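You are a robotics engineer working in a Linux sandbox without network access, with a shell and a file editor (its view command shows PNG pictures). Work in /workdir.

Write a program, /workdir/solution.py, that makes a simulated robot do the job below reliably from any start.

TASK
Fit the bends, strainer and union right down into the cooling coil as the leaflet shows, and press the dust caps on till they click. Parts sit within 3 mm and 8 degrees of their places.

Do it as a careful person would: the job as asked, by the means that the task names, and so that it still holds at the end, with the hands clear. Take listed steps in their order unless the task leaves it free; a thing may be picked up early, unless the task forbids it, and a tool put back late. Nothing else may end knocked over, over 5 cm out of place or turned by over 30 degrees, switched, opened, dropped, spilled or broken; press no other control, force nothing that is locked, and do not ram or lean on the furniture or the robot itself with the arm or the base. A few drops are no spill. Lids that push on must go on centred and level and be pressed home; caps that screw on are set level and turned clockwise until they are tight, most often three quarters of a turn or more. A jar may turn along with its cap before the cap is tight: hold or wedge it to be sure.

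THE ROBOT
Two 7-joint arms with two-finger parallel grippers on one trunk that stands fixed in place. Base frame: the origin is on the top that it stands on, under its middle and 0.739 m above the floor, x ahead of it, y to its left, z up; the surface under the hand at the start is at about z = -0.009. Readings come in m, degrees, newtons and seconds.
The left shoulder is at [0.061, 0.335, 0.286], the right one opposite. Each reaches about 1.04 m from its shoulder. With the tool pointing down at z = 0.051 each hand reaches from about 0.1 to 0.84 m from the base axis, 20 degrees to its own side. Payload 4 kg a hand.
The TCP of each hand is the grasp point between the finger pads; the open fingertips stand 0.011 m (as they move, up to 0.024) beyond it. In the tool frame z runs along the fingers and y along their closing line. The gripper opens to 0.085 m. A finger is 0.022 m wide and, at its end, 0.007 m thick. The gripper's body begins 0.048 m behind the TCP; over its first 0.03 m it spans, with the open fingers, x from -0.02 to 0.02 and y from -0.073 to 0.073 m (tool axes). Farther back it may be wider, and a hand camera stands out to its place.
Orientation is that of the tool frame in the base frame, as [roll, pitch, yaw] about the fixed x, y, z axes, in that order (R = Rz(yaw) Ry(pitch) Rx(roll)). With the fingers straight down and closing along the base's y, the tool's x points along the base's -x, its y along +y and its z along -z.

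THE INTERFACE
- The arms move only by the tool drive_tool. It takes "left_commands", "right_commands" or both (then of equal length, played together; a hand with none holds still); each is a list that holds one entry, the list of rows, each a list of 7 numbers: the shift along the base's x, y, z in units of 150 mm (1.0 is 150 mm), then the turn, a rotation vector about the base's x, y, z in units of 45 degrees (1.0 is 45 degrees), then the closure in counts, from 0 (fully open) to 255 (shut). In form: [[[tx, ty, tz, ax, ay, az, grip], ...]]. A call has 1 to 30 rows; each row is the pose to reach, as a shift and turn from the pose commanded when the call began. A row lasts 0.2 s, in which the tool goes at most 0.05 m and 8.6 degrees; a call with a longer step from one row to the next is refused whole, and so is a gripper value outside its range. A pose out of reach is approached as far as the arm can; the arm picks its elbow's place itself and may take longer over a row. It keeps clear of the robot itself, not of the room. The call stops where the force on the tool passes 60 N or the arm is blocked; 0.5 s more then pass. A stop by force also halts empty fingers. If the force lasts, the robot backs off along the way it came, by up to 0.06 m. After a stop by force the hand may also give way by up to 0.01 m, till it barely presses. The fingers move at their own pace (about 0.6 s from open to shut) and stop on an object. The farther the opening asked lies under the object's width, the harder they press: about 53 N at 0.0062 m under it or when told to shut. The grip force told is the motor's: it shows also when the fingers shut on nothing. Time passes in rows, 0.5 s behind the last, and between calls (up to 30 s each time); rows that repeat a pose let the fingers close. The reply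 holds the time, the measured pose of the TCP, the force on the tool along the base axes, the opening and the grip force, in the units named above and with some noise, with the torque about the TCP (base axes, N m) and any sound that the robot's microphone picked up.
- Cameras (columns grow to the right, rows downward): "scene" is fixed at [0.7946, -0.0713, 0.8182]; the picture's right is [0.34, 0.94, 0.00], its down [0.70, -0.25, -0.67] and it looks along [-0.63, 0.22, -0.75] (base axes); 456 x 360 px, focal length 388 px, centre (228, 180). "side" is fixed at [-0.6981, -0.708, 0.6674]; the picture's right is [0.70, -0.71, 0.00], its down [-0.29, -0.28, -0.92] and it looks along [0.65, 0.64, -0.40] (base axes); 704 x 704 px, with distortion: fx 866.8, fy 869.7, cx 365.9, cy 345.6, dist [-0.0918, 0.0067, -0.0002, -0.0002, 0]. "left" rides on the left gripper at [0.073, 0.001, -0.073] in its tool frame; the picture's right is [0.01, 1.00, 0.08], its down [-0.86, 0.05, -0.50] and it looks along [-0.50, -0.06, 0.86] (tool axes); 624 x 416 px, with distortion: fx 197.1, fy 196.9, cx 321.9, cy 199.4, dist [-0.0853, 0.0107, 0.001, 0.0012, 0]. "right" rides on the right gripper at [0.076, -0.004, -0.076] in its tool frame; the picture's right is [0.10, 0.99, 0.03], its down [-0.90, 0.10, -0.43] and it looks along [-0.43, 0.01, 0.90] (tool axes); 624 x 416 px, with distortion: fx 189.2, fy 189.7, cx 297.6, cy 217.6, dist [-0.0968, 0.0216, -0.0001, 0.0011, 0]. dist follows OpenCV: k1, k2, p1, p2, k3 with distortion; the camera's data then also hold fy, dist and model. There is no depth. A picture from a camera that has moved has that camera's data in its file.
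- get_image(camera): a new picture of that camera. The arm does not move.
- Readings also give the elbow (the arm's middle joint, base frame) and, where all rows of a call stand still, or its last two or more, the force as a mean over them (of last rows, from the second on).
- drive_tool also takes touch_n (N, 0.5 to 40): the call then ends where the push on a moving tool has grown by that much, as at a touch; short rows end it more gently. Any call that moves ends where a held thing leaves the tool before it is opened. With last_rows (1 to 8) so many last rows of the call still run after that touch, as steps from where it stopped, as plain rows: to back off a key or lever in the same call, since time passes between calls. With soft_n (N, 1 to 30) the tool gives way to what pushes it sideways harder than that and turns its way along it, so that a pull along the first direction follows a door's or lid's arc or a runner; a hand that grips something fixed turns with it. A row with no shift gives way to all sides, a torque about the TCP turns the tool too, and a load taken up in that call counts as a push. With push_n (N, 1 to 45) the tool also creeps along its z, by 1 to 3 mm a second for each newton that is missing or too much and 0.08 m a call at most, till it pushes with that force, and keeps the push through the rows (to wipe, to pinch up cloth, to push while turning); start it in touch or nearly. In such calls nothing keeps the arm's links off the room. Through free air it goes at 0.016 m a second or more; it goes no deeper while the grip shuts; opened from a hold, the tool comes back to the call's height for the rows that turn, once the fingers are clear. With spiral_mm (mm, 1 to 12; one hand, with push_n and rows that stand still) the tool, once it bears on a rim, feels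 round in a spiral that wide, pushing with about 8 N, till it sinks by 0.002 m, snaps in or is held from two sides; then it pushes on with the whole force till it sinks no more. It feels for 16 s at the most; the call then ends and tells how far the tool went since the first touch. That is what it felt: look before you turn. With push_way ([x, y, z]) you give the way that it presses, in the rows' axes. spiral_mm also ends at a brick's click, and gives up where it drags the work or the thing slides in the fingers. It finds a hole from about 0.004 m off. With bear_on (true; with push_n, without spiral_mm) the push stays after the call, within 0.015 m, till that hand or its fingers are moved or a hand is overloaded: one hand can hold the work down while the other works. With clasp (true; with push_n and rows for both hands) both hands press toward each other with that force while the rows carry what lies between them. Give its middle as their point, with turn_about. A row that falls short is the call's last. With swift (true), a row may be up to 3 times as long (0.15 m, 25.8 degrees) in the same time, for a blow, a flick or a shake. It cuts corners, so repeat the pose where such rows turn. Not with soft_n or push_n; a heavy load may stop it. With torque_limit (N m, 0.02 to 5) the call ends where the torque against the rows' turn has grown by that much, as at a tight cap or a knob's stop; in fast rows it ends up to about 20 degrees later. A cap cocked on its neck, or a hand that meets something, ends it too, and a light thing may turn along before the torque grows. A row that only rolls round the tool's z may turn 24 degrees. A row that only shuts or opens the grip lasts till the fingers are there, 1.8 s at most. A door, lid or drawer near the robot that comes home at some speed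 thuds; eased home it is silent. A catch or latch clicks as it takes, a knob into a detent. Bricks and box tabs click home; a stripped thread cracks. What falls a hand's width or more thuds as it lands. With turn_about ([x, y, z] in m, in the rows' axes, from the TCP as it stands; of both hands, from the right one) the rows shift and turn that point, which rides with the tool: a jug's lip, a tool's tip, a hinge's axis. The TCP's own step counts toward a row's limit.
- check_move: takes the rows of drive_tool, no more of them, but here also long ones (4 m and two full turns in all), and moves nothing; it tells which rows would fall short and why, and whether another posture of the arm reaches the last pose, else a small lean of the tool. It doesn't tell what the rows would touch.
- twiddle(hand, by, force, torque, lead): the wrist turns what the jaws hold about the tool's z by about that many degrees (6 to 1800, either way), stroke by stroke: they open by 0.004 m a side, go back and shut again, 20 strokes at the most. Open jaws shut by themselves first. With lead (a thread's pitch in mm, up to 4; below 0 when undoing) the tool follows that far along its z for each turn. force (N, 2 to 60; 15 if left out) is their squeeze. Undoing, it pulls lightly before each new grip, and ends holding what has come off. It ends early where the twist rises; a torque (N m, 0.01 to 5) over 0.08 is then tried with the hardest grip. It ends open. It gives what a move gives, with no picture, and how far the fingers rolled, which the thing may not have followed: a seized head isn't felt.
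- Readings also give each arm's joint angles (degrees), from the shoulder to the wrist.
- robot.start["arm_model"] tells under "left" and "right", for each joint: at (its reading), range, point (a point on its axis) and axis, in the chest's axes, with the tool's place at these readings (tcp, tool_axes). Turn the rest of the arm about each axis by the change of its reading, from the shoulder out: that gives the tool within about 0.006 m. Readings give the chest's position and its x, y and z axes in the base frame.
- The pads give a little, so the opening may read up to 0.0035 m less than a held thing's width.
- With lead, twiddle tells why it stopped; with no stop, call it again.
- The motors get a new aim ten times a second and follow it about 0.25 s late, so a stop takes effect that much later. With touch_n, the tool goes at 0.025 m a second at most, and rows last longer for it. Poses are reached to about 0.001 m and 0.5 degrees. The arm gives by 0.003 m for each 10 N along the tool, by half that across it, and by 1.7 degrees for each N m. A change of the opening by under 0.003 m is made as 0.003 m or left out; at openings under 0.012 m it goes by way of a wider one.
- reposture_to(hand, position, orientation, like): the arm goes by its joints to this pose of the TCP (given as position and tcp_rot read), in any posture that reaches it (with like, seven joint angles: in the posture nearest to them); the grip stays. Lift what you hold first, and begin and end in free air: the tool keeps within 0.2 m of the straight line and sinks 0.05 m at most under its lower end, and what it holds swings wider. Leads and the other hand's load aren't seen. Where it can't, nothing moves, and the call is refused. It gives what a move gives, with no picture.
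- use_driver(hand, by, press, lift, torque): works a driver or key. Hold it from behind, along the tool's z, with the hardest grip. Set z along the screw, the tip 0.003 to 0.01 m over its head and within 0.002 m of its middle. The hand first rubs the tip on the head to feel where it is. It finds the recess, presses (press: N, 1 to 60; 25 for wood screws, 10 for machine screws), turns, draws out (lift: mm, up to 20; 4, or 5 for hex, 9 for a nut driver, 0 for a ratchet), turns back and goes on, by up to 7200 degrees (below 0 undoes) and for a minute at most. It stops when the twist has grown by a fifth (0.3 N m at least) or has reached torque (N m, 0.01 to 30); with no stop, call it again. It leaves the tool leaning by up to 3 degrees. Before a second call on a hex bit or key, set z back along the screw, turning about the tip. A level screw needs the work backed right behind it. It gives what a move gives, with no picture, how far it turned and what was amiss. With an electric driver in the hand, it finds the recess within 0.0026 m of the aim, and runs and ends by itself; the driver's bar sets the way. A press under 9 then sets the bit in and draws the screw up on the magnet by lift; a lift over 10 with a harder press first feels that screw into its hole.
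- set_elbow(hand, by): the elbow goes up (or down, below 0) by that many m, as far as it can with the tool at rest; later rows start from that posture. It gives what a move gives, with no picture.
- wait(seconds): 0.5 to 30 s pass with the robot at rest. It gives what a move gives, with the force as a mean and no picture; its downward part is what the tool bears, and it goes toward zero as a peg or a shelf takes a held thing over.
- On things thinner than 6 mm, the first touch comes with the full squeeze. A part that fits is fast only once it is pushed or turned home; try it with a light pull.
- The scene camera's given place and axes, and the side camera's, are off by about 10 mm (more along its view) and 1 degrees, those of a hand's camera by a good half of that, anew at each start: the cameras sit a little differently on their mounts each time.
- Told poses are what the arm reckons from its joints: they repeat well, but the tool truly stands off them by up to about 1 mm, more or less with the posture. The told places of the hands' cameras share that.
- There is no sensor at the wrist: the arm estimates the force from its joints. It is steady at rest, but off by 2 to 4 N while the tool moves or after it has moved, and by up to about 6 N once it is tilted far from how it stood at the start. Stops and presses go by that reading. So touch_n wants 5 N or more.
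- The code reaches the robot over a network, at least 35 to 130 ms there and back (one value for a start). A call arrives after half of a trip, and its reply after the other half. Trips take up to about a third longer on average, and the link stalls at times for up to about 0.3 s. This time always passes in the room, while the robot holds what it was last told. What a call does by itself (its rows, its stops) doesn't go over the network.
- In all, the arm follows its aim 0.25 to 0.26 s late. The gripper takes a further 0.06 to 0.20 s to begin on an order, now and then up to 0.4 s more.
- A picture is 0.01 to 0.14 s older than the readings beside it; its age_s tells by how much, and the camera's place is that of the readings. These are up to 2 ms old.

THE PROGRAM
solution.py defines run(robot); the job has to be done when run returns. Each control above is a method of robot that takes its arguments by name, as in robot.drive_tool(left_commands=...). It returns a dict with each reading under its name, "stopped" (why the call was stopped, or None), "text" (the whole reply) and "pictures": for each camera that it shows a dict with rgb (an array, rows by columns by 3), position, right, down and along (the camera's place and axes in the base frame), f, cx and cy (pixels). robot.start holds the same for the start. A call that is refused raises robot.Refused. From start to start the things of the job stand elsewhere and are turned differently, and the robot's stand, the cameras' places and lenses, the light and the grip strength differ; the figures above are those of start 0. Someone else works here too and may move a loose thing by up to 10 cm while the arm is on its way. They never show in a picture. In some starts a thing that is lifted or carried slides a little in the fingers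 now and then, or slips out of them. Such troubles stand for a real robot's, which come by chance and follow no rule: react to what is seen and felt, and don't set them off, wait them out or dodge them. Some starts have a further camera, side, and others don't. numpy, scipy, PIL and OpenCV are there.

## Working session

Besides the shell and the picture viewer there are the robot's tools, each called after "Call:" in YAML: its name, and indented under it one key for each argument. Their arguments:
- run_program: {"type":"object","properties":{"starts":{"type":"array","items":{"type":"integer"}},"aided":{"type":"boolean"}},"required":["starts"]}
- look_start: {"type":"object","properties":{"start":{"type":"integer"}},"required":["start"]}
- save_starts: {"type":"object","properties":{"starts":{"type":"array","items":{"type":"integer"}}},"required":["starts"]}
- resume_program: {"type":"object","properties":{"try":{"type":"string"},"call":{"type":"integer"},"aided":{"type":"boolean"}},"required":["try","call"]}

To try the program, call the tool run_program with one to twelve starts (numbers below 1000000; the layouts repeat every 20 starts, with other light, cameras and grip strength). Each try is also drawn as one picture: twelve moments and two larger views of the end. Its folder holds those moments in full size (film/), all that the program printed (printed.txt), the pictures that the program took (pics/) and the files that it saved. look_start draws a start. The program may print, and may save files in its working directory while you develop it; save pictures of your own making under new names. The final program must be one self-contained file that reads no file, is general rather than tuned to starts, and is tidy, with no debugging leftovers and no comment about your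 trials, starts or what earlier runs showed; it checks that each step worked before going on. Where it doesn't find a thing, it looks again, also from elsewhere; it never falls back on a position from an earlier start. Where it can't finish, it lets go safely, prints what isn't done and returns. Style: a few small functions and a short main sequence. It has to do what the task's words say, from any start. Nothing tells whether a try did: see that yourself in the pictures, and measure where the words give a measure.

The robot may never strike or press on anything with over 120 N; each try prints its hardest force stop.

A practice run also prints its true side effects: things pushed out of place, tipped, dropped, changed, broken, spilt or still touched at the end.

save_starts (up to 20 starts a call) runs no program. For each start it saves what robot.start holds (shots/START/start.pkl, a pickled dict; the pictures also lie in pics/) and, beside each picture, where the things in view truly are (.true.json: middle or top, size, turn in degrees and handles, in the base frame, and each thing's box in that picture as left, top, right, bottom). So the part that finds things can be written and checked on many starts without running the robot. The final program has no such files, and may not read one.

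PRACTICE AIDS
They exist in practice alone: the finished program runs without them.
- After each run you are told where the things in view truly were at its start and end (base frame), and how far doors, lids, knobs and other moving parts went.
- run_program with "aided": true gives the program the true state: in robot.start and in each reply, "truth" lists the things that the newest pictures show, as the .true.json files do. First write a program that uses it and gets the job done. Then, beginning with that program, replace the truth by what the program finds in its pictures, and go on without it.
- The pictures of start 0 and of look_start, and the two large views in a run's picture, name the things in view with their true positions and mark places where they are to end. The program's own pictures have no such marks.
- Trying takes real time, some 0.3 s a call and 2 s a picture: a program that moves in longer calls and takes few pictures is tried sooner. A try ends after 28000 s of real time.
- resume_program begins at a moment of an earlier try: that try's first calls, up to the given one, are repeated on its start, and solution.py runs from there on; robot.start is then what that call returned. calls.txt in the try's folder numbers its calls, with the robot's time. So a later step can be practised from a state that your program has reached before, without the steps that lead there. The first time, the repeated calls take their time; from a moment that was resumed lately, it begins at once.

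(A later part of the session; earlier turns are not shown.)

```bash
cd /workdir && grep -nE '^(PLAN|DROP|SETBACK|RESPOT|FOUND|crooked|examine|absent)' runs/027_start417/out.txt | cut -c1-200 | sed -n 20,90p; tail -20 runs/027_start417/out.txt | cut -c1-250
```

```text
228:PLAN front bend 2 left final cost 2.6 lean 0 0 [0.3563 0.3412 0.0257] tilt 0 w 0.0117 c 0.0 0 0.6s
234:absent? bend 0.57 498
254:absent? bend 0.87 875
255:PLAN front bend 3 right staging cost 15.8 lean 15 15 [0.1412 0.3682 0.0021] tilt 90 w 0.041 c 9.0 0 4.4s
269:examine bend 4 [-0.1  0.5  0. ] 90 0.57
270:PLAN front bend 3 right staging cost 15.7 lean 15 15 [0.1412 0.3686 0.0021] tilt 90 w 0.041 c 9.0 0 4.0s
277:absent? bend 0.87 806
279:SETBACK the fingers met something beside the bend pipe_up.bring.pick
298:absent? bend 0.91 1817
299:absent? bend 0.92 1878
300:absent? bend 0.91 1622
301:absent? bend 0.87 1689
302:absent? bend 0.85 1637
303:absent? bend 0.86 1633
304:crooked []
330:FOUND 5 of 5 in 18 bend [141 369   2] t90 0.53; red cap [106 -36   4] t90 0.73; blue cap [ 173 -154   15] t0 0.85; union [ 262 -141   31] t0 0.61; strainer [ 235 -114   35] t0 0.56
337:examine bend 3 [-0.1 -0.8  0. ] 90 0.54
352:examine red cap 4 [ 2.  -0.5 -0.1] 0 0.67
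364:examine blue cap 3 [0.5 0.2 0. ] 0 0.76
365:PLAN front bend 3 right staging cost 17.7 lean 30 30 [0.141  0.3683 0.0021] tilt 90 w 0.041 c 9.0 0 5.4s
378:examine bend 4 [ 0.1  0.3 -0. ] 90 0.57
379:PLAN front bend 3 right staging cost 18.4 lean 30 30 [0.1411 0.3686 0.0021] tilt 90 w 0.041 c 9.0 0 5.0s
386:absent? bend 0.76 489
396:PLAN front bend 3 left staging cost 21.8 lean 45 45 [ 0.3023 -0.3048  0.0021] tilt 90 w 0.041 c 9.0 0 1.1s
414:examine bend 4 [-0.3  0.4  0. ] 90 0.79
415:PLAN front bend 3 left staging cost 21.1 lean 45 45 [ 0.3019 -0.3044  0.0021] tilt 90 w 0.041 c 9.0 0 1.2s
421:absent? bend 0.9 916
431:PLAN front bend 3 left final cost 1.8 lean 0 0 [0.3428 0.072  0.0257] tilt 0 w 0.0117 c 0.0 0 0.5s
447:examine bend 4 [0.1 0.9 0. ] 0 0.7
448:PLAN front bend 3 left final cost 1.7 lean 0 0 [0.3429 0.0729 0.0257] tilt 0 w 0.0117 c 0.0 0 0.5s
454:absent? bend 0.92 524
629:SETBACK the bend does not go home pipe_up.bring.insert
650:RESPOT [-0.0281  0.0287  0.    ]
651:absent? bend 0.89 1200
652:absent? bend 0.93 1554
653:absent? bend 0.91 1468
654:absent? bend 0.2 1854
655:absent? bend 0.89 827
656:absent? bend 0.83 1557
657:crooked []
684:FOUND 6 of 6 in 17 red cap [106 -37   4] t0 0.81; blue cap [ 175 -155   15] t0 0.90; union [ 263 -141   31] t0 0.71; bend [357  65  26] t0 0.72; strainer [ 236 -115   35] t0 0.60; bend [218  -4 10
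694:examine bend 4 [-0.1  0.1 -0.2] 119 0.5
712:examine red cap 4 [1.9 0.8 0.7] 5 0.11
723:examine blue cap 3 [ 0.   1.2 -0. ] 0 0.78
797:FOUND 5 of 6 in 47 blue cap [ 175 -154   15] t0 0.86; union [ 263 -141   31] t0 0.67; bend [357  65  26] t0 0.73; strainer [ 236 -115   35] t0 0.60; bend [218  -5 101] t120 0.59
807:examine bend 4 [-0.3  0.3  0.4] 119 0.49
817:examine blue cap 3 [-0.9  0.5  0. ] 0 0.78
846:FOUND 5 of 6 in 59 blue cap [ 175 -154   15] t0 0.88; union [ 263 -141   31] t0 0.67; bend [357  65  26] t0 0.73; strainer [ 236 -115   35] t0 0.60; bend [218  -5 101] t120 0.59
855:examine bend 4 [-0.1  0.5  0.3] 119 0.5
865:examine blue cap 3 [-0.3  0.3 -0. ] 0 0.78
866:PLAN cross bend right final cost 3.7 lean 15 15 [0.3571 0.0647 0.0257] tilt 0 w 0.0117 c 0.0 0 0.7s
872:absent? bend 0.89 539
892:absent? bend 0.85 914
893:PLAN front bend 3 right staging cost 12.5 lean 14 15 [ 0.2178 -0.0042  0.1014] tilt 119 w 0.041 c 9.0 0 3.1s
902:examine bend 4 [-3.3 -9.9 -6. ] 90 0.78
903:PLAN front bend 3 left staging cost 17.3 lean 30 60 [ 0.2145 -0.0141  0.0955] tilt 90 w 0.041 c 9.0 0 3.2s
909:absent? bend 0.98 472
918:PLAN front bend 3 left final cost 1.8 lean 0 0 [ 0.3414 -0.1318  0.0257] tilt 0 w 0.0117 c 0.0 0 0.6s
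936:examine bend 4 [-1.3  1.4  0. ] 0 0.81
937:PLAN front bend 3 left final cost 1.8 lean 0 0 [ 0.3401 -0.1304  0.0257] tilt 0 w 0.0117 c 0.0 0 0.6s
942:absent? bend 0.91 519
961:absent? bend 0.91 934
962:PLAN union left final cost 1.9 lean 15 15 [ 0.2633 -0.1412  0.0309] tilt 0 w 0.0189 c 0.0 0 1.9s
966:absent? union 0.76 411
986:absent? union 0.73 917
987:PLAN strainer right final cost 2.4 lean 0 0 [ 0.2362 -0.115   0.0351] tilt 0 w 0.0176 c 0.0 0 2.5s
994:absent? strainer 0.65 436
1014:absent? strainer 0.79 866
1015:SETBACK no red cap is to be seen pipe_up.bring.plan_step.plan_step
1029:absent? bend 0.86 1763
1030:absent? bend 0.91 1910
  #1063 2445.0 l pipe_up.check_coil.view_closely.look_round.look_at.travel.swing.command [236.6 155.7 206.9] f [ 0.  -0.8 -0.2] w 0.0851 q [  46    0    2  128    0   53 -104] 
  #1064 picture 262 pipe_up.check_coil.view_closely.look_round.look_at
  #1065 2448.1 l pipe_up.check_coil.view_closely.look_round.look_at.travel.swing.command [207.9 161.1 206.5] f [-0.2 -1.  -0.1] w 0.0851 q [  46   -3   -2  131    0   53 -148] 
  #1066 picture 263 pipe_up.check_coil.view_closely.look_round.look_at
absent? bend 0.75 1584
absent? bend 0.82 1672
absent? bend 0.81 1334
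absent? bend 0.8 1385
absent? bend 0.8 1465
absent? bend 0.74 1864
absent? bend 0.83 1491
absent? union 0.84 494
absent? strainer 0.9 792
absent? red cap 0.73 951
absent? blue cap 0.73 1528
crooked []
  #1067 2451.8 l park.drive.command [207.8 160.6 270.9] f [-1.2 -1.1 -0.1] w 0.0851 q [  45   -9   -3  122    0   67 -148] ["left joints allow a turn about the tool's z of: [360.0, -30.0]"]
  #1068 2455.9 l park.swing.command [359.9 500.2 449.8] f [-0.7 -0.9  1.1] w 0.0851 q [-25   5   6  76   0 100 -90] 
!! All parts are fitted.
END real 2631 s, cpu 240 s, 354 MB
```

```bash
cd /workdir && cat src/d_plan.py src/e_arm.py
```

```text
# ---------------------------------------------------------------- planning

HOVER, STAND_OFF = 0.05, 0.014
SPARE_SPOTS = [(0.11, y, 0) for y in (0, -0.1, 0.1, -0.2, -0.28)] + [
    (-0.06, -0.22, 0), (0.02, -0.41, -0.012), (0.12, -0.41, -0.012)]


class Room:
    """All that one arm has to keep clear of. Leeway eases the margins, by mm and degrees."""

    def __init__(self, arm, bench, without=None, leeway=0):
        self.arm, self.leeway, self.costs = arm, leeway, {}
        self.frame, self.blocks = bench.frame, bench.blocks()
        things = [STAND, arm.other.parked_balls(), bench.cups(),
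                  *(part.balls() for part in bench.others(without))]
        self.balls, self.middle = np.vstack(things), bench.point((0.05, 0, 0))
        self.firsts = np.cumsum([0] + [len(thing) for thing in things[:-1]])

    def gaps(self, balls):
        """The gap between these balls and each obstacle."""
        centres, radii = balls[:, :3], balls[:, 3]
        boxes = [(box_gap(frame, corners, centres) - radii).min() for _, frame, corners in self.blocks]
        rest = (cdist(centres, self.balls[:, :3]) - radii[:, None]).min(0) - self.balls[:, 3]
        return np.r_[boxes, np.minimum.reduceat(rest, self.firsts)]

    def arm_gaps(self, tool, width, load=None):
        joints = posture(self.arm.side, tool, self.leeway)
        if joints is None:
            return np.array([-1.0])
        _, elbow, wrist, _ = skeleton(self.arm.side, joints)
        hand = np.vstack([self.arm.hand(width)] + ([load.balls()] if load else []))
        return self.gaps(np.vstack([rod(elbow, wrist, 0.05), balls_at(tool, hand)])) + self.leeway * MM

    def cost(self, tool, widths):
        """How awkward it is to open or shut the fingers at this pose; inf where they can't."""
        key = (np.r_[tool.ravel(), widths].round(4) + 0.0).tobytes()
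        if key not in self.costs:
            self.costs[key] = np.inf
            gaps = np.inf
            for at, width in ((tool, widths[0]), (tool, widths[1]), (hover(tool), widths[1])):
                gaps = np.minimum(gaps, self.arm_gaps(at, width))
                if gaps.min() < 0.8 * MM:
                    return np.inf
            failures = sum(likeness(tool, old) for old in self.arm.failed)
            self.costs[key] = (3 * np.exp(-gaps / (4 * MM)).sum() + (lean(tool) / 30) ** 2
                               + (tool[2, 1] / 0.15) ** 2 + 9 * failures)
        return self.costs[key]

    def round_coil(self, way, berth):
        """A way bent so that it runs beside the coil: what falls between the sockets is hard to get out."""
        x, y, _ = carry(inverse(self.frame), [at[:3, 3] for at in way]).T
        side = -1 if (x[abs(y) < 0.17] < -0.06).any() else 1
        limits = [side * x[end] + 2 * abs(y - y[end]) for end in (0, -1)] + [2 * (0.21 - abs(y))]
        shifts = (np.min(limits, 0).clip(max=berth) - side * x).clip(0)
        return [shifted(at, side * shift * self.frame[:3, 0]) for at, shift in zip(way, shifts)]

    def is_free(self, way, margin, width, load=None):
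        between = (at for ends in zip(way, way[1:]) for at in line(*ends, max(margin, 0.012))[:-1])
        return all(self.arm_gaps(at, width, load).min() > margin for at in chain(way[::-1], between))

    def route(self, start, goal, width, load=None):
        """Poses that lead up, across by the joints, and down to the goal; None if none is free."""
        side = self.arm.side
        margin, berths = (0.016, (0.085, 0)) if load else (0.025, (0,))
        ways = sorted(product(np.arange(0.1, 0.42, 0.02), berths), key=lambda way: way[0] - 0.6 * way[1])
        for inward, (height, berth) in product((0, 0.03, 0.06), ways):
            top_a, top_b = (shifted(end, Z * max(height - end[2, 3], 0)
                                    + unit((self.middle - end[:3, 3]) * (1, 1, 0)) * inward)
                            for end in (start, goal))
            a, b = posture(side, top_a), posture(side, top_b)
            if a is None or b is None:
                continue
            across = [skeleton(side, q)[3] for q in np.linspace(a, b, int(abs(b - a).max() / 6) + 3)]
            across = self.round_coil(across, berth) if berth else across
            if (self.is_free(across, margin, width, load) and self.is_free([start, top_a], -MM, width)
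                    and self.is_free([top_b, goal], -MM, width)):
                return across
        return None


def lean(tool):
    return angle(tool[:3, 2], -Z)


def likeness(a, b):
    return np.exp(-(length(turn_of(a @ inverse(b))) / 14) ** 2 - (length((a - b)[:3, 3]) / 0.015) ** 2)


def hover(tool):
    return tool @ pose(-Z * HOVER)


@dataclass
class Hold:
    """A way to hold a part: the tool's pose and the pads' place in the part's frame, the width
    held, and how far askew the fingers come down."""
    cost: float
    tool: np.ndarray
    centre: np.ndarray
    width: float
    skew: float

    def take(self, part):
        return swivelled(part.frame @ self.tool, carry(part.frame, self.centre), self.skew)


@dataclass
class Plan:
    """How to take a part and where to bring it."""
    cost: float
    arm: object = None
    part: Part = None
    hold: Hold = None
    opening: float = 0
    goal: np.ndarray = None
    seats: bool = False


def holds(part, bench, askew=False):
    ways, twins, turns_freely = [], part.kind.twins(), part.sunk(bench.blocks()).sum() < 3
    for grip in part.kind.grips:
        skews = [20, -20, 40, -40] if askew and grip.play else [grip.skew]
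        centre, width = np.multiply(grip.centre, MM * part.scale), grip.width * MM * part.scale
        depths = (0, 0, grip.overlap), (2, 0, 4.5), (3, grip.play, 3.5), (3, -grip.play, 3.5), (9, 0, 2)
        for slant, (extra, aside, overlap) in product(grip.leans, depths):
            axes = grip.axes @ rot("y", slant)
            tool = pose(centre + axes @ (aside * MM, 0, overlap * MM * part.scale - fingertip(width)), axes)
            ways += [Hold(grip.cost + extra + (skew / 25) ** 2, twin @ tool, carry(twin, centre), width, skew)
                     for twin, skew in product(twins, skews) if turns_freely or not skew]
    return sorted(ways, key=lambda hold: hold.cost)


def better_plan(best, rooms, bench, part, goals, askew):
    """The least awkward way to bring a part to one of these poses in one grip, if it beats best."""
    for hold, room in product(holds(part, bench, askew), rooms):
        arm, take, width = room.arm, hold.take(part), hold.width
        cost = hold.cost + 0.7 * arm.parked
        if lean(take) > 66 or cost + (lean(take) / 30) ** 2 >= best.cost:
            continue
        _, sideways, upward = (goals[:, 2, :3] @ hold.tool[:3, :3]).T
        suitable = goals[(upward < -0.4) & (abs(sideways) < 0.6)]
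        if not len(suitable):
            continue
        needed = width + abs(hold.skew) * 0.6 * MM
        taking, opening = min((room.cost(take, (width, needed + play)) + extra, needed + play)
                              for play, extra in ((14 * MM, 0), (6 * MM, 2)))
        if cost + taking >= best.cost:
            continue
        for goal in suitable:
            put = goal @ hold.tool
            total = cost + taking + room.cost(put, (width, width + 6 * MM))
            if total < best.cost:
                total += abs(posture(arm.side, put) - posture(arm.side, take)).max() / 120
            if (total < best.cost - 0.2 and room.route(take, put, width, part.at(inverse(hold.tool)))
                    and room.route(arm.tool, hover(take), opening)):
                best = Plan(total, arm, part, hold, opening, goal)
    return best


def spare_poses(rooms, bench, part, tilts):
    """Poses on a free spot in which the part, tilted so, can then be taken from its top."""
    goals = []
    for spot in bench.point(SPARE_SPOTS):
        free = rooms[0].gaps(rod(spot + Z * 0.035, spot + Z * 0.05, 0.03, 2)).min() > 0
        if free and length(spot - part.middle()) > 0.04:
            for tilt, turn in product(tilts, range(0, 360, 30)):
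                laid = part.at(pose(axes=rot("yz", (tilt, turn))))
                goals.append(shifted(laid.frame, spot - np.r_[laid.middle()[:2], laid.skin()[..., 2].min()]))
    if 90 not in tilts:
        return goals
    aslant = [hold for hold in holds(part, bench) if 44 < lean(hold.tool) < 46]
    goals = [goal for goal in goals if any(
        room.cost(goal @ hold.tool, (hold.width, hold.width + 0.02)) < np.inf
        for hold, room in product(aslant, rooms) if goal[2, :3] @ hold.tool[:3, 2] < -0.7)]
    return [shifted(goal @ twin, Z * 5 * MM) for goal, twin in product(goals, part.kind.twins()[::2])]


def plan_step(arms, bench, step):
    """The next move toward a step: seat a part, or else stand or lay it down for a better grip."""
    parts = [part for part in bench.loose if part.kind is step.kind]
    seats = [bench.seated(step).frame @ twin for twin in step.kind.twins()]
    plan = Plan(cost=60)
    moves = ([], False), ([0], False), ([90, -90], False), ([90, -90], True), ([180], False)
    for leeway, (tilts, askew) in product((0, 2), moves):
        for part in parts:
            rooms = [Room(arm, bench, part, leeway) for arm in arms]
            goals = spare_poses(rooms, bench, part, tilts) if tilts else seats
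            plan = better_plan(plan, rooms, bench, part, np.reshape(goals, (-1, 4, 4)), askew)
        if plan.arm:
            plan.seats = not tilts
            return plan
    raise Setback(f"no {step.kind.name} " + ("can be gripped" if parts else "is to be seen"))


# ---------------------------------------------------------------- the arms

class Arm:
    """One arm. Its offset makes the poses that it tells agree with those of the other arm."""

    def __init__(self, robot, name):
        self.robot, self.name, self.side = robot, name, 1 if name == "left" else -1
        self.other, self.load, self.parked, self.failed = None, None, False, []
        self.opening, self.offset, self.mount = WIDE_OPEN, np.zeros(3), np.zeros(6)
        self.rest = pose((0.36, 0.5 * self.side, 0.45), rot("z", -60 * self.side) @ DOWN)
        self.read(robot.start)
        self.aim, camera = self.tool, robot.start["pictures"][name]
        self.camera = carry(inverse(self.tool), camera["position"] - 0.012 * np.array(camera["along"]))

    def read(self, reply):
        own = {key[len(self.name) + 1:]: np.array(reply[key]) for key in reply if key.startswith(self.name)}
        self.tool = pose(own["position"] + self.offset, rot("xyz", own["tcp_rot"]))
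        self.force, self.width, self.joints = own["ft_force"], float(own["width"]), own["joint angles"]
        self.stopped, self.text = reply.get("stopped"), reply.get("text", "")

    def command(self, control, **arguments):
        try:
            self.read(control(**arguments))
        except self.robot.Refused as refusal:
            raise Setback(f"the {self.name} arm cannot go there ({refusal})") from None

    def heard_click(self):
        return any(row.startswith("heard") and ("snap" in row or "click" in row)
                   for row in self.text.splitlines())

    def hand(self, width):
        return np.vstack([hand_balls(width), np.r_[self.camera, 0.017]])

    def parked_balls(self):
        shoulder, elbow, wrist, tool = skeleton(self.side, posture(self.side, self.rest))
        return np.vstack([rod(shoulder, elbow, 0.06), rod(elbow, wrist, 0.055),
                          rod(wrist, tool[:3, 3], 0.08)])

    def look(self):
        picture = self.robot.get_image(camera=self.name)["pictures"][self.name]
        fingers = hand_balls(self.width)
        fingers = balls_at(self.tool, fingers[fingers[:, 2] > -0.09])
        return View(picture, self.offset, self.mount, np.vstack([fingers, STAND, self.other.parked_balls()]))

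    def drive(self, path, **options):
        """Run through these poses; stops early where the robot does."""
        count = round(255 * (1 - self.opening / WIDE_OPEN))
        for first in range(0, len(path), 30):
            poses = path[first:first + 30]
            rows = [[*((at[:3, 3] - self.aim[:3, 3]) / 0.15).tolist(),
                     *(turn_of(at @ inverse(self.aim)) / 45).tolist(), count] for at in poses]
            self.command(self.robot.drive_tool, **{f"{self.name}_commands": [rows]}, **options)
            way, self.aim = unit(poses[-1][:3, 3] - self.aim[:3, 3]), poses[-1]
            if "on the row's line" in self.text:
                self.aim = shifted(self.aim, way * (way @ (self.tool - self.aim)[:3, 3]))
            elif self.stopped or "short by" in self.text:
                self.aim = self.tool
            if self.load and (self.width < 5 * MM or "left the tool" in str(self.stopped)):
                self.load = None
                raise Setback("the part slipped out of the fingers")
            if self.stopped:
                break

    def move(self, *goals, step=0.04):
        """Go straight from pose to pose through free air."""
        path = [at for a, b in zip([self.aim, *goals], goals) for at in line(a, b, step)]
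        self.drive(path + path[-1:])
        if self.stopped or length((self.tool - goals[-1])[:3, 3]) > 0.012:
            self.aim = self.tool
            raise Setback(f"the {self.name} arm did not get through ({self.stopped})")

    def feel(self, goal, newtons, step):
        """Go toward a pose till the tool meets something; tells how far it is still off."""
        for _ in range(2):
            self.drive(line(self.aim, goal, step) + [goal], touch_n=newtons)
            if not self.stopped or self.heard_click():
                break
        return length((self.tool - goal)[:3, 3])

    def settle(self):
        """Work off what the arm misses its aim by in free air."""
        goal = self.aim
        for gain in (0.8, 0.6):
            miss = inverse(goal) @ self.tool
            if length(miss[:3, 3]) > 0.8 * MM or length(turn_of(miss)) > 0.8:
                self.aim = goal @ pose(miss[:3, 3] * gain, turned(turn_of(miss) * gain))
                self.move(goal)

    def set_fingers(self, opening):
        if opening != self.opening:
            self.opening = min(opening, WIDE_OPEN)
            self.drive([self.aim] * 4)

    def swing(self, goal):
        """Go by the joints, through free air, into the elbow-up posture at this pose."""
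        self.command(self.robot.reposture_to, hand=self.name, position=(goal[:3, 3] - self.offset).tolist(),
                     orientation=Rotation.from_matrix(goal[:3, :3]).as_euler("xyz", degrees=True).tolist(),
                     like=posture(self.side, goal).tolist())
        self.aim = self.tool if self.stopped else goal
        if self.stopped:
            raise Setback(f"the {self.name} arm did not get through ({self.stopped})")

    def park(self):
        if not self.parked:
            if self.tool[2, 3] < 0.24:
                self.drive(line(self.aim, shifted(self.aim, Z * (0.27 - self.tool[2, 3]))))
            self.swing(self.rest)
            self.parked = True

    def travel(self, bench, goal):
        """Go to a pose round all obstacles, with the other arm out of the way."""
        trip = self.tool, goal, self.width, self.load
        across = Room(self, bench).route(*trip) or Room(self, bench, leeway=3).route(*trip)
        if not across:
            raise Setback(f"no free way for the {self.name} arm")
        self.other.park()
        self.parked = False
        if self.load:
            self.move(*across, goal)
            return
        if across[0][2, 3] > self.tool[2, 3] + 2 * MM:
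            self.move(across[0])
        self.swing(across[-1])
        if length(goal[:3, 3] - self.aim[:3, 3]) > 0.1 * MM:
            self.move(goal)

    def look_at(self, bench, target, heading, height, slant=0.42):
        """A view of a point from about this heading and height; None where the arm has none."""
        room = Room(self, bench)
        for higher, turn in product(height + np.array([0, 0.035, 0.07, 0.12]), (0, 20, -20)):
            axes = rot("z", heading + turn) @ DOWN
            tool = pose(target + axes[:, 0] * (slant * (higher + 0.075) - 0.08) + Z * higher, axes)
            if room.arm_gaps(tool, self.width).min() > 0.02 and room.route(self.tool, tool, self.width):
                with suppress(Setback):
                    self.travel(bench, tool)
                    return self.look()
        return None

    def look_round(self, bench, looks):
        """Views for these (target, heading, height), taken in the order of the wrist's roll."""
        def roll(look):
            x, y, _ = look[0] - SHOULDER * (1, self.side, 1)
            return self.side * wrap(np.degrees(np.arctan2(y, x)) - look[1] - 180)

        self.set_fingers(WIDE_OPEN)
        looks = sorted(looks, key=roll, reverse=bool(self.joints[6] > 0))
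        return [view for look in looks if (view := self.look_at(bench, *look))]
```

```bash
cd /workdir && sed -n 415,630p runs/027_start417/out.txt | sed -E 's/\["(left|right) joints allow[^]]*\]",? ?//; s/pipe_up.bring.//; s/.drive.command//; s/ q \[[^]]*\]//' | cut -c1-130 | awk 'NR<75 || NR>195 || /press [-0-9]/ || NR%3==0'
```

```text
PLAN front bend 3 left staging cost 21.1 lean 45 45 [ 0.3019 -0.3044  0.0021] tilt 90 w 0.041 c 9.0 0 1.2s
  #358 913.0 l pick.set_fingers [ 271.9 -274.3   72.2] f [-0.2  0.4  0.2] w 0.0552 ]
  #359 914.6 l pick.travel.move [ 271.9 -274.   200.4] f [-0.4 -0.2  0.1] w 0.0552 ]
  #360 919.4 l pick.travel.swing.command [ 301.7 -262.   200.3] f [-0.8 -0.8  0.5] w 0.0552 
  #361 921.2 l pick.travel.move [ 302.  -261.8   56.4] f [-1.  -0.8 -0.3] w 0.0552 ]
  #362 picture 99 pick
absent? bend 0.9 916
  #363 924.2 l pick.feel [ 302.3 -297.5   20.8] f [-1.6 -0.1  0.6] w 0.0552 ]
  #364 926.0 l pick.set_fingers [ 302.3 -297.5   21.1] f [-1.9 -0.2  0.9] w 0.0408 ]
  #365 928.0 l pick.feel [ 302.5 -297.2   46.2] f [ 0.  -0.9 -1.3] w 0.0408 ]
  #366 934.6 l set_down.travel.move [351.5  88.5 140.3] f [-1.6 -1.9 -1.2] w 0.0408 ]
  #367 936.0 l set_down.travel.move [352.5  88.6  57.4] f [-1.1 -0.5 -1. ] w 0.0408 ]
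  #368 942.0 l set_down.feel [352.4  88.1  35. ] f [-0.6 -1.3  0.6] w 0.0408 "stopped in row 27 (left hand): the force on the tool
  #369 943.3 l set_down.feel [352.5  88.3  35. ] f [-0.5 -0.4  0.2] w 0.0408 "stopped in row 4 (left hand): the force on the tool 
  #370 944.9 l set_down.let_go.set_fingers [352.5  88.3  34.9] f [-0.6 -0.8 -0.3] w 0.048 ]
  #371 946.2 l set_down.let_go.move [369.8 118.4  70.8] f [-2.4 -0.5 -1.9] w 0.048 ]
PLAN front bend 3 left final cost 1.8 lean 0 0 [0.3428 0.072  0.0257] tilt 0 w 0.0117 c 0.0 0 0.5s
  #372 948.5 l examine.view_closely.look_round.set_fingers [369.7 118.3  70.5] f [-2.2 -0.5 -1.7] w 0.0851 ]
  #373 950.0 l examine.view_closely.look_round.look_at.travel.move [369.6 118.7 180.6] f [-0.5 -1.6 -0.6] w 0.0851 ]
  #374 960.0 l examine.view_closely.look_round.look_at.travel.swing.command [249.8 115.7 179.7] f [ 0.1 -1.5  0.3] w 0.0851 
  #375 961.0 l examine.view_closely.look_round.look_at.travel.move [249.6 115.8 165.5] f [-0.1 -1.   0.5] w 0.0851 ]
  #376 picture 100 examine.view_closely.look_round.look_at
  #377 973.9 l examine.view_closely.look_round.look_at.travel.swing.command [373.  102.4 160.2] f [-0.9 -1.   0.3] w 0.0851 
  #378 975.1 l examine.view_closely.look_round.look_at.travel.move [373.3 102.8  95.5] f [-1.3 -1.7  1.5] w 0.0851 ]
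  #379 picture 101 examine.view_closely.look_round.look_at
  #380 976.2 l examine.view_closely.look_round.look_at.travel.move [373.1 103.2  99.9] f [-0.1 -0.3  1.7] w 0.0851 ]
  #381 981.1 l examine.view_closely.look_round.look_at.travel.swing.command [374.   41.3 100. ] f [-1.1  0.1  1. ] w 0.0851 
  #382 982.0 l examine.view_closely.look_round.look_at.travel.move [373.7  41.5  95.6] f [ 0.  -0.6  0.8] w 0.0851 ]
  #383 picture 102 examine.view_closely.look_round.look_at
  #384 983.4 l examine.view_closely.look_round.look_at.travel.move [373.9  41.7 160.1] f [-1.5 -0.7  0.6] w 0.0851 ]
  #385 988.0 l examine.view_closely.look_round.look_at.travel.swing.command [270.   -1.1 165.8] f [ 1.2 -0.8  0.5] w 0.0851 
  #386 picture 103 examine.view_closely.look_round.look_at
examine bend 4 [0.1 0.9 0. ] 0 0.7
PLAN front bend 3 left final cost 1.7 lean 0 0 [0.3429 0.0729 0.0257] tilt 0 w 0.0117 c 0.0 0 0.5s
  #387 991.3 l pick.set_fingers [270.1  -1.2 165.8] f [ 1.1 -0.9  0.5] w 0.0253 ]
  #388 992.3 l pick.travel.move [270.   -0.8 180. ] f [-0.3  0.1  0.2] w 0.0253 ]
  #389 997.5 l pick.travel.swing.command [343.4  73.1 179.6] f [ 0.2 -1.1  1.5] w 0.0253 
  #390 998.7 l pick.travel.move [342.8  72.9 104.6] f [ 0.2 -1.5  0.5] w 0.0253 ]
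  #391 picture 104 pick
absent? bend 0.92 524
  #392 1002.0 l pick.feel [342.7  73.3  54.3] f [ 0.2 -1.2  0.7] w 0.0253 ]
  #393 1003.8 l pick.set_fingers [342.7  73.3  54.3] f [ 0.3 -1.   0.8] w 0.0109 ]
  #394 1005.7 l pick.feel [342.6  73.1  79.8] f [-0.4 -1.2 -0.3] w 0.0109 ]
  #395 1009.5 l insert.travel.move [221.2  36.4 169.3] f [-2.5  5.1 21.1] w 0.0109 ]
  #396 1010.5 l insert.move [221.1  36.2 169. ] f [-2.4  4.4 20.2] w 0.0109 ]
  #397 1011.5 l insert.settle.move [221.9  37.  167.9] f [-6.9  8.3 32.5] w 0.0109 ]
  #398 1012.5 l insert.settle.move [222.5  38.8 162.7] f [-5.9 10.1 29.8] w 0.0112 ]
  #399 1015.0 l insert.press.feel [221.7  39.6 152.8] f [0.7 2.  6.8] w 0.0112 "stopped in row 9 (left hand): the force on the too
  #400 1016.2 l insert.press.feel [221.2  39.7 153.1] f [-0.8  0.7  2.8] w 0.0112 "stopped in row 3 (left hand): the force on the 
  #401 1017.2 l insert.press [222.1  39.6 152.6] f [-1.7  2.9  6.3] w 0.0112 ]
  #402 1018.1 l insert.press [222.1  38.5 152.1] f [-2.4  4.7 12.7] w 0.0112 ]
  #403 1019.1 l insert.press [222.   38.5 151.3] f [-1.9  4.  16.7] w 0.0112 ]
  #404 1020.1 l insert.press [222.1  38.3 150.9] f [-2.4  2.6 19.3] w 0.0112 ]
  #405 1021.1 l insert.press [222.   38.2 150.7] f [-3.8  1.9 24.3] w 0.0112 ]
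  #406 1022.0 l insert.press [221.7  38.1 150.5] f [-4.5  3.2 31.2] w 0.0109 ]
  #407 1023.0 l insert.press [220.9  37.8 150.2] f [-5.5  2.7 35.8] w 0.0109 ]
  #408 1024.0 l insert.press [220.8  37.8 150.1] f [-6.1  2.1 40.4] w 0.0109 ]
  #409 1025.0 l insert.press [220.7  37.8 150. ] f [-7.2  2.7 45.1] w 0.0109 ]
  #410 1026.0 l insert.press [222.4  37.7 150.7] f [-2.6 -1.1  3.1] w 0.0109 ]
press 0.0 0.0 False 12.1
  #411 1027.1 l insert.move [222.   38.4 161. ] f [-0.6 -0.8  0.3] w 0.0109 ]
  #412 1028.1 l insert.move [222.2  41.  160.7] f [-1.1 -1.   1. ] w 0.0109 ]
  #413 1029.1 l insert.settle.move [223.2  38.5 162. ] f [-0.9  0.4 -0.3] w 0.0109 ]
  #414 1031.5 l insert.press.feel [223.1  38.4 151.4] f [-0.6  0.   1.9] w 0.0109 "stopped in row 9 (left hand): the force on the 
  #415 1032.7 l insert.press.feel [223.   38.3 151.4] f [-1.6 -0.6  0.8] w 0.0109 "stopped in row 3 (left hand): the force on the 
  #416 1033.7 l insert.press [223.   38.2 151.2] f [-2.3  0.4  4.7] w 0.0109 ]
  #417 1034.7 l insert.press [222.8  38.  151. ] f [-3.5  1.3 11.7] w 0.0109 ]
  #418 1035.5 l insert.press [222.8  37.9 151.2] f [-1.3 -0.2  1. ] w 0.0109 ]
press 1.7 0.0 False 13.1
  #419 1036.7 l insert.move [222.9  38.6 161.3] f [-0.8 -2.3 -0.3] w 0.0109 ]
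  #420 1037.6 l insert.move [222.4  35.  161.2] f [0.1 0.  0.5] w 0.0109 ]
  #421 1040.4 l insert.press.feel [222.4  34.6 149.7] f [ 0.  -1.4  0.6] w 0.0109 "stopped in row 11 (left hand): the force on the
  #422 1041.7 l insert.press.feel [222.4  34.5 149.7] f [-1.2 -0.9  1. ] w 0.0109 "stopped in row 4 (left hand): the force on the 
  #423 1042.7 l insert.press [222.3  34.3 149.5] f [-2.3  0.   5.5] w 0.0109 ]
  #424 1043.7 l insert.press [222.   34.4 149.3] f [-3.2 -0.5 11.9] w 0.0109 ]
press -1.7 0.0 False 11.4
  #426 1045.7 l insert.move [222.   35.1 160.9] f [-0.4 -0.8 -0.1] w 0.0109 ]
  #429 1050.5 l insert.press.feel [221.4  36.5 150.1] f [-0.8 -0.9  1.7] w 0.0109 "stopped in row 4 (left hand): the force on the 
  #432 1053.3 l insert.press [220.7  36.7 150.3] f [-0.5 -1.1  1.3] w 0.0109 ]
press 0.0 1.7 False 11.9
  #434 1055.4 l insert.move [224.5  36.4 161.1] f [ 0.  -0.1 -0.9] w 0.0109 ]
  #437 1060.1 l insert.press [223.9  36.5 150.6] f [-0.9 -0.4  6. ] w 0.0109 ]
press 0.0 -1.7 False 12.6
  #442 1066.2 l insert.press.feel [223.3  39.8 152.2] f [-0.5  0.5  1.7] w 0.0109 "stopped in row 8 (left hand): the force on the 
  #445 1069.5 l insert.press [223.2  39.6 151.9] f [-2.2  0.6 12.7] w 0.0109 ]
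press 3.4 0.0 False 14.0
  #447 1071.3 l insert.move [222.9  40.1 161.3] f [-0.8 -0.2  0.3] w 0.0109 ]
  #450 1076.1 l insert.press.feel [223.   32.7 148.8] f [-0.2 -1.   1.2] w 0.0109 "stopped in row 11 (left hand): the force on the
  #453 1079.3 l insert.press [222.2  32.4 148.4] f [-0.9 -0.8 10.3] w 0.0109 ]
press -3.4 0.0 False 10.3
  #458 1084.2 l insert.settle.move [221.9  36.8 161.4] f [ 0.4 -2.3  0.1] w 0.0109 ]
  #461 1089.0 l insert.press.feel [222.6  36.5 150.4] f [-0.2 -1.   1.4] w 0.0109 "stopped in row 3 (left hand): the force on the 
  #464 1091.7 l insert.press [222.3  36.3 150.4] f [-0.3 -2.2  1.6] w 0.0109 ]
press 0.0 0.0 False 12.2
  #466 1093.8 l insert.move [223.3  41.1 161.3] f [-1.1 -1.8 -0.4] w 0.0109 ]
  #469 1098.5 l insert.press [223.1  41.1 152.5] f [-1.1  0.2  5.7] w 0.0109 ]
press 5.1 0.0 False 14.5
  #474 1105.2 l insert.press.feel [222.6  30.7 147.9] f [-1.1 -0.9  0.1] w 0.0109 "stopped in row 12 (left hand): the force on the
  #477 1108.5 l insert.press [221.8  30.9 147.6] f [-3.4 -0.8 11.7] w 0.0109 ]
press -5.1 0.0 False 9.6
  #482 1114.9 l insert.press.feel [221.2  38.4 150.9] f [-0.3 -1.   1.7] w 0.0109 "stopped in row 10 (left hand): the force on the
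  #485 1118.1 l insert.press [221.1  38.  150.5] f [-1.6  0.1 12.8] w 0.0109 ]
press 1.7 1.7 False 12.6
  #487 1120.0 l insert.move [221.1  38.2 161.3] f [-0.5 -0.8  0.3] w 0.0109 ]
  #490 1125.0 l insert.press.feel [223.9  34.7 150. ] f [-0.7 -0.5  1.8] w 0.0109 "stopped in row 4 (left hand): the force on the 
  #493 1127.8 l insert.press [224.3  34.6 149.9] f [-2.1 -2.9  1.9] w 0.0109 ]
press -1.7 -1.7 False 11.5
  #495 1129.9 l insert.move [224.7  37.6 161. ] f [ 1.  -1.2 -0.1] w 0.0109 ]
  #498 1134.6 l insert.press [224.1  37.8 151.1] f [-2.   0.2  5.3] w 0.0109 ]
press 1.7 -1.7 False 13.0
  #503 1139.5 l insert.settle.move [221.3  34.4 160.8] f [ 0.2 -0.8  1.2] w 0.0109 ]
  #506 1144.5 l insert.press.feel [220.9  34.3 149.2] f [ 0.  -1.8  1.7] w 0.0109 "stopped in row 3 (left hand): the force on the 
  #509 1147.2 l insert.press [220.7  34.6 149.3] f [ 0.  -2.2  1.5] w 0.0109 ]
press -1.7 1.7 False 10.9
  #511 1149.3 l insert.move [218.9  36.7 161.2] f [0.7 0.1 0.6] w 0.0109 ]
  #514 1154.5 l insert.press [218.7  35.8 148.1] f [-3.  -1.8  7. ] w 0.0109 ]
  #517 1157.3 l insert.press [219.   36.1 148.1] f [-0.2 -2.6  1.9] w 0.0109 ]
press 0.0 3.4 False 9.0
  #519 1159.5 l insert.move [225.7  36.3 161.2] f [-1.  -0.1  0.4] w 0.0109 ]
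  #522 1164.2 l insert.press [224.9  35.8 150.5] f [-3.5 -0.5  5.6] w 0.0109 ]
press 0.0 -3.4 False 12.4
  #527 1170.3 l insert.press.feel [223.2  43.  152.6] f [-1.  -0.4  1. ] w 0.0109 "stopped in row 8 (left hand): the force on the 
  #530 1173.6 l insert.press [223.   43.  152.4] f [-2.5  2.2 14. ] w 0.0109 ]
  #531 1174.4 l insert.press [223.   43.  152.6] f [0.  0.  2.1] w 0.0109 ]
press 6.8 0.0 False 14.5
  #532 1175.3 l insert.move [222.9  43.1 161.5] f [ 0.6 -0.3  0.7] w 0.0109 ]
  #533 1176.3 l insert.move [221.4  29.6 161.2] f [-0.1 -0.9  0.7] w 0.0109 ]
  #534 1179.4 l insert.press.feel [221.8  29.1 146.9] f [-1.7 -0.4  5.5] w 0.0109 "stopped in row 12 (left hand): the force on the
  #535 1180.8 l insert.press.feel [221.8  29.2 146.9] f [-1.4 -1.2  3.8] w 0.0109 "stopped in row 4 (left hand): the force on the 
  #536 1181.7 l insert.press [221.7  29.1 146.7] f [-1.1 -2.3  5.7] w 0.0109 ]
  #537 1182.7 l insert.press [221.7  29.1 146.6] f [-2.3 -0.8 12.8] w 0.0109 ]
  #538 1183.5 l insert.press [221.5  29.6 147. ] f [-0.5 -2.7  2.3] w 0.0109 ]
press -6.8 0.0 False 8.7
  #539 1184.7 l insert.move [221.4  29.3 161.8] f [-0.9 -0.9  0.5] w 0.0109 ]
  #540 1185.7 l insert.move [222.8  36.4 161.3] f [-1.2 -0.1  1.3] w 0.0109 ]
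  #541 1188.2 l insert.press.feel [223.   36.2 150.2] f [-0.5 -0.2  0.8] w 0.0109 "stopped in row 10 (left hand): the force on the
  #542 1189.4 l insert.press.feel [222.9  36.  150.1] f [-0.6 -0.9  1.3] w 0.0109 "stopped in row 4 (left hand): the force on the 
  #543 1190.4 l insert.press [222.9  35.9 150. ] f [-1.3  0.2  5.7] w 0.0109 ]
  #544 1191.4 l insert.press [222.6  35.9 149.8] f [-2.2  0.  12.6] w 0.0109 ]
  #545 1192.2 l insert.press [222.2  36.4 149.9] f [-0.6 -1.5  2.1] w 0.0109 ]
press 0.0 0.0 False 11.9
  #546 1193.4 l insert.move [222.2  36.2 161.3] f [ 0.2 -0.6 -0.5] w 0.0109 ]
SETBACK the bend does not go home insert
  #547 1197.0 l back_out.set_down.travel.move [342.1  73.6  78.7] f [-0.8 -0.7  1.7] w 0.0109 ]
```

```bash
cd /workdir && sed -n 390,398p runs/027_start417/calls.txt | cut -c1-1200; cat tools.py; cat dev.py | head -70; cat t_gap.py
```

```text
390 998.7 s drive_tool
391 998.8 s get_image
392 1002.0 s drive_tool
393 1003.8 s drive_tool
394 1005.7 s drive_tool
395 1009.5 s drive_tool
396 1010.5 s drive_tool
397 1011.5 s drive_tool
398 1012.5 s drive_tool
import json, glob, pickle, numpy as np, cv2
def truth(s):
    out={}
    for f in sorted(glob.glob(f'/workdir/shots/{s}/pics/*.true.json')):
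        for t in json.load(open(f))['things']:
            out[(t['name'],tuple(t['centre']))]=t
    return list(out.values())
def start(s): return pickle.load(open(f'/workdir/shots/{s}/start.pkl','rb'))
def sheet(ims, cols, name):
    h=max(i.shape[0] for i in ims); w=max(i.shape[1] for i in ims)
    rows=(len(ims)+cols-1)//cols
    S=np.zeros((rows*h,cols*w,3),np.uint8)
    for k,i in enumerate(ims):
        if i.ndim==2: i=np.dstack([i]*3)
        S[k//cols*h:k//cols*h+i.shape[0],k%cols*w:k%cols*w+i.shape[1]]=i
    cv2.imwrite(name,S[...,::-1])
def project(p,P):
    P=np.asarray(P,float); d=P-np.asarray(p['position'])
    z=d@np.asarray(p['along']); x=d@np.asarray(p['right'])/z; y=d@np.asarray(p['down'])/z
    if 'dist' in p:
        k1,k2,p1,p2,k3=p['dist']; r=x*x+y*y; g=1+r*(k1+r*(k2+r*k3))
        x,y=x*g+2*p1*x*y+p2*(r+2*x*x), y*g+p1*(r+2*y*y)+2*p2*x*y
    return np.stack([p['cx']+p['f']*x,p['cy']+p.get('fy',p['f'])*y],-1)
SETS=[1001,0,3,6,10,5016,12,15]
def data(s): return pickle.load(open(glob.glob(f'/workdir/runs/00[56]_start{s}/log.pkl')[0],'rb'))
def crop(p,P,k=3,n=300,im=None):
    u=project(p,P); return cv2.warpAffine(p['rgb'] if im is None else im,np.array([[-k,0,n/2+k*u[0]],[0,-k,n/2+k*u[1]]]),(n,n),flags=cv2.INTER_CUBIC)
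np.set_printoptions(precision=4,suppress=True,linewidth=200)
def log(run,s):
    f=open(glob.glob(f'/workdir/runs/{run:03d}_*t{s}/log.pkl')[0],'rb'); D=pickle.load(f)
    if 'views' in D: return D
    V=[]
    while 1:
        try: V.append(pickle.load(f))
        except Exception: break
    last={v['hand']:v for v in V}
    for v in V: v['mount']=last[v['hand']]['mount']; v['offset']=last[v['hand']]['offset']
    return dict(views=V,truth=D['start'])
# ======== dev logging
import builtins, pickle, sys, time, traceback
np.set_printoptions(precision=4, suppress=True, linewidth=220)
_F = open('out.txt', 'w'); _LOG = open('log.pkl', 'wb'); _T = {'truth': None, 'time': 0}
def note(*a): builtins.print(*a, file=_F, flush=True)
def print(*a): builtins.print(*a); note('!!', *a)
def _who():
    f = sys._getframe(2); n = []
    while f and f.f_code.co_name != 'run':
        if f.f_code.co_name[0] not in '<_': n.append(f.f_code.co_name)
        f = f.f_back
    return '.'.join(n[::-1])
_read = Arm.read
def _read2(s, reply):
    _read(s, reply); _T['time'] = reply['time']; _T['n'] = _T.get('n', -2) + 1
    extra = [l for l in reply.get('text', '').split('\n') if not l.startswith(('time', 'left_', 'right_', 'chest', 'head '))]
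    note('  #%d %.1f' % (_T['n'], reply['time']), s.name[0], _who(), (s.tool[:3, 3] * 1000).round(1), 'f', s.force, 'w', s.width, 'q', s.joints.round().astype(int), extra or '')
Arm.read = _read2
def _bench_state():
    f = sys._getframe(1)
    while f:
        b = f.f_locals.get('bench')
        if isinstance(b, Bench):
            return dict(frame=b.frame.copy(), scale=b.scale, basket=b.basket, leaflet=b.leaflet, done=[STEPS.index(s) for s in b.placed], loose=[(p.kind.name, p.frame.copy()) for p in b.loose])
        f = f.f_back
_look = Arm.look
def _look2(s):
    v = _look(s); _T['n'] += 1
    _T['v'] = _T.get('v', -1) + 1
    pickle.dump(dict(picture=v.picture, offset=s.offset, call=_T['n'], mount=s.mount, balls=v.robot_balls, tool=s.tool.copy(), width=s.width, hand=s.name, who=_who(), truth=_T['truth'], time=_T['time'],
                     bench=_bench_state(), load=s.load and (s.load.kind.name, s.load.frame.copy())), _LOG); _LOG.flush()
    note('  #%d picture %d' % (_T['n'], _T['v']), _who())
    return v
Arm.look = _look2
_plan_step = plan_step
def plan_step(arms, bench, step):
    t = time.time(); p = _plan_step(arms, bench, step)
    note('PLAN', step.name, p.arm.name, 'final' if p.seats else 'staging', 'cost %.1f lean %.0f %.0f' % (p.cost, lean(p.hold.take(p.part)), lean(p.goal @ p.hold.tool)), p.part.middle(), 'tilt', round(angle(p.part.frame[:3, 2], Z)), 'w', round(p.hold.width, 4), 'c', p.hold.cost, p.hold.skew, '%.1fs' % (time.time() - t))
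    return p
_find_parts = find_parts
def find_parts(cutouts, bench, reach):
    P = _find_parts(cutouts, bench, reach)
    note('FOUND', len(P), 'of', len(bench.wanted()), 'in', len(cutouts), '; '.join('%s %s t%d %.2f' % (p.kind.name, (p.middle() * 1000).round().astype(int), round(angle(p.frame[:3, 2], Z)), p.share) for p in P))
    return P
_Setback = Setback
class Setback(_Setback):
    def __init__(s, *a): super().__init__(*a); note('SETBACK', *a, _who())
class _Robot:
    def __init__(s, r): s._r = r
    def __getattr__(s, n): return getattr(s._r, n)
    def get_image(s, **k):
        o = s._r.get_image(**k); _T['truth'] = o.get('truth'); return o
_run = run
def run(robot):
    _T['start'] = robot.start.get('truth'); _T['robot'] = robot; t = time.time(); pickle.dump(dict(start=_T['start']), _LOG)
    try: _run(_Robot(robot))
    except BaseException: note(traceback.format_exc()); builtins.print(traceback.format_exc()[-400:])
    finally:
        import resource; note('END real %.0f s, cpu %.0f s, %d MB' % (time.time() - t, time.process_time(), resource.getrusage(resource.RUSAGE_SELF).ru_maxrss // 1024))
from t_plan import *
for s in map(int,sys.argv[1:]):
    arms,b=world(s); out=[]
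    for step in STEPS:
        while 1:
            p=plan_step(arms,b,step); room=Room(p.arm,b,p.part); load=p.part.at(inverse(p.hold.tool))
            a,z=shifted(p.hold.take(p.part),Z*.025),shifted(p.goal@p.hold.tool,Z*.0235)
            A=room.route(a,z,p.hold.width,load); W=[a,*A,z]
            g=min(room.arm_gaps(x,p.hold.width,load).min() for u,w in zip(W,W[1:]) for x in line(u,w,.003))
            out.append('%.0f@%.0f'%(g*1e3,100*max(x[2,3] for x in A)))
            p.arm.parked=False; p.arm.other.parked=True; b.loose.remove(p.part)
            if p.seats: b.placed.append(step); break
            b.loose.append(p.part.at(p.goal))
    print(s,' '.join(out),flush=True)
```

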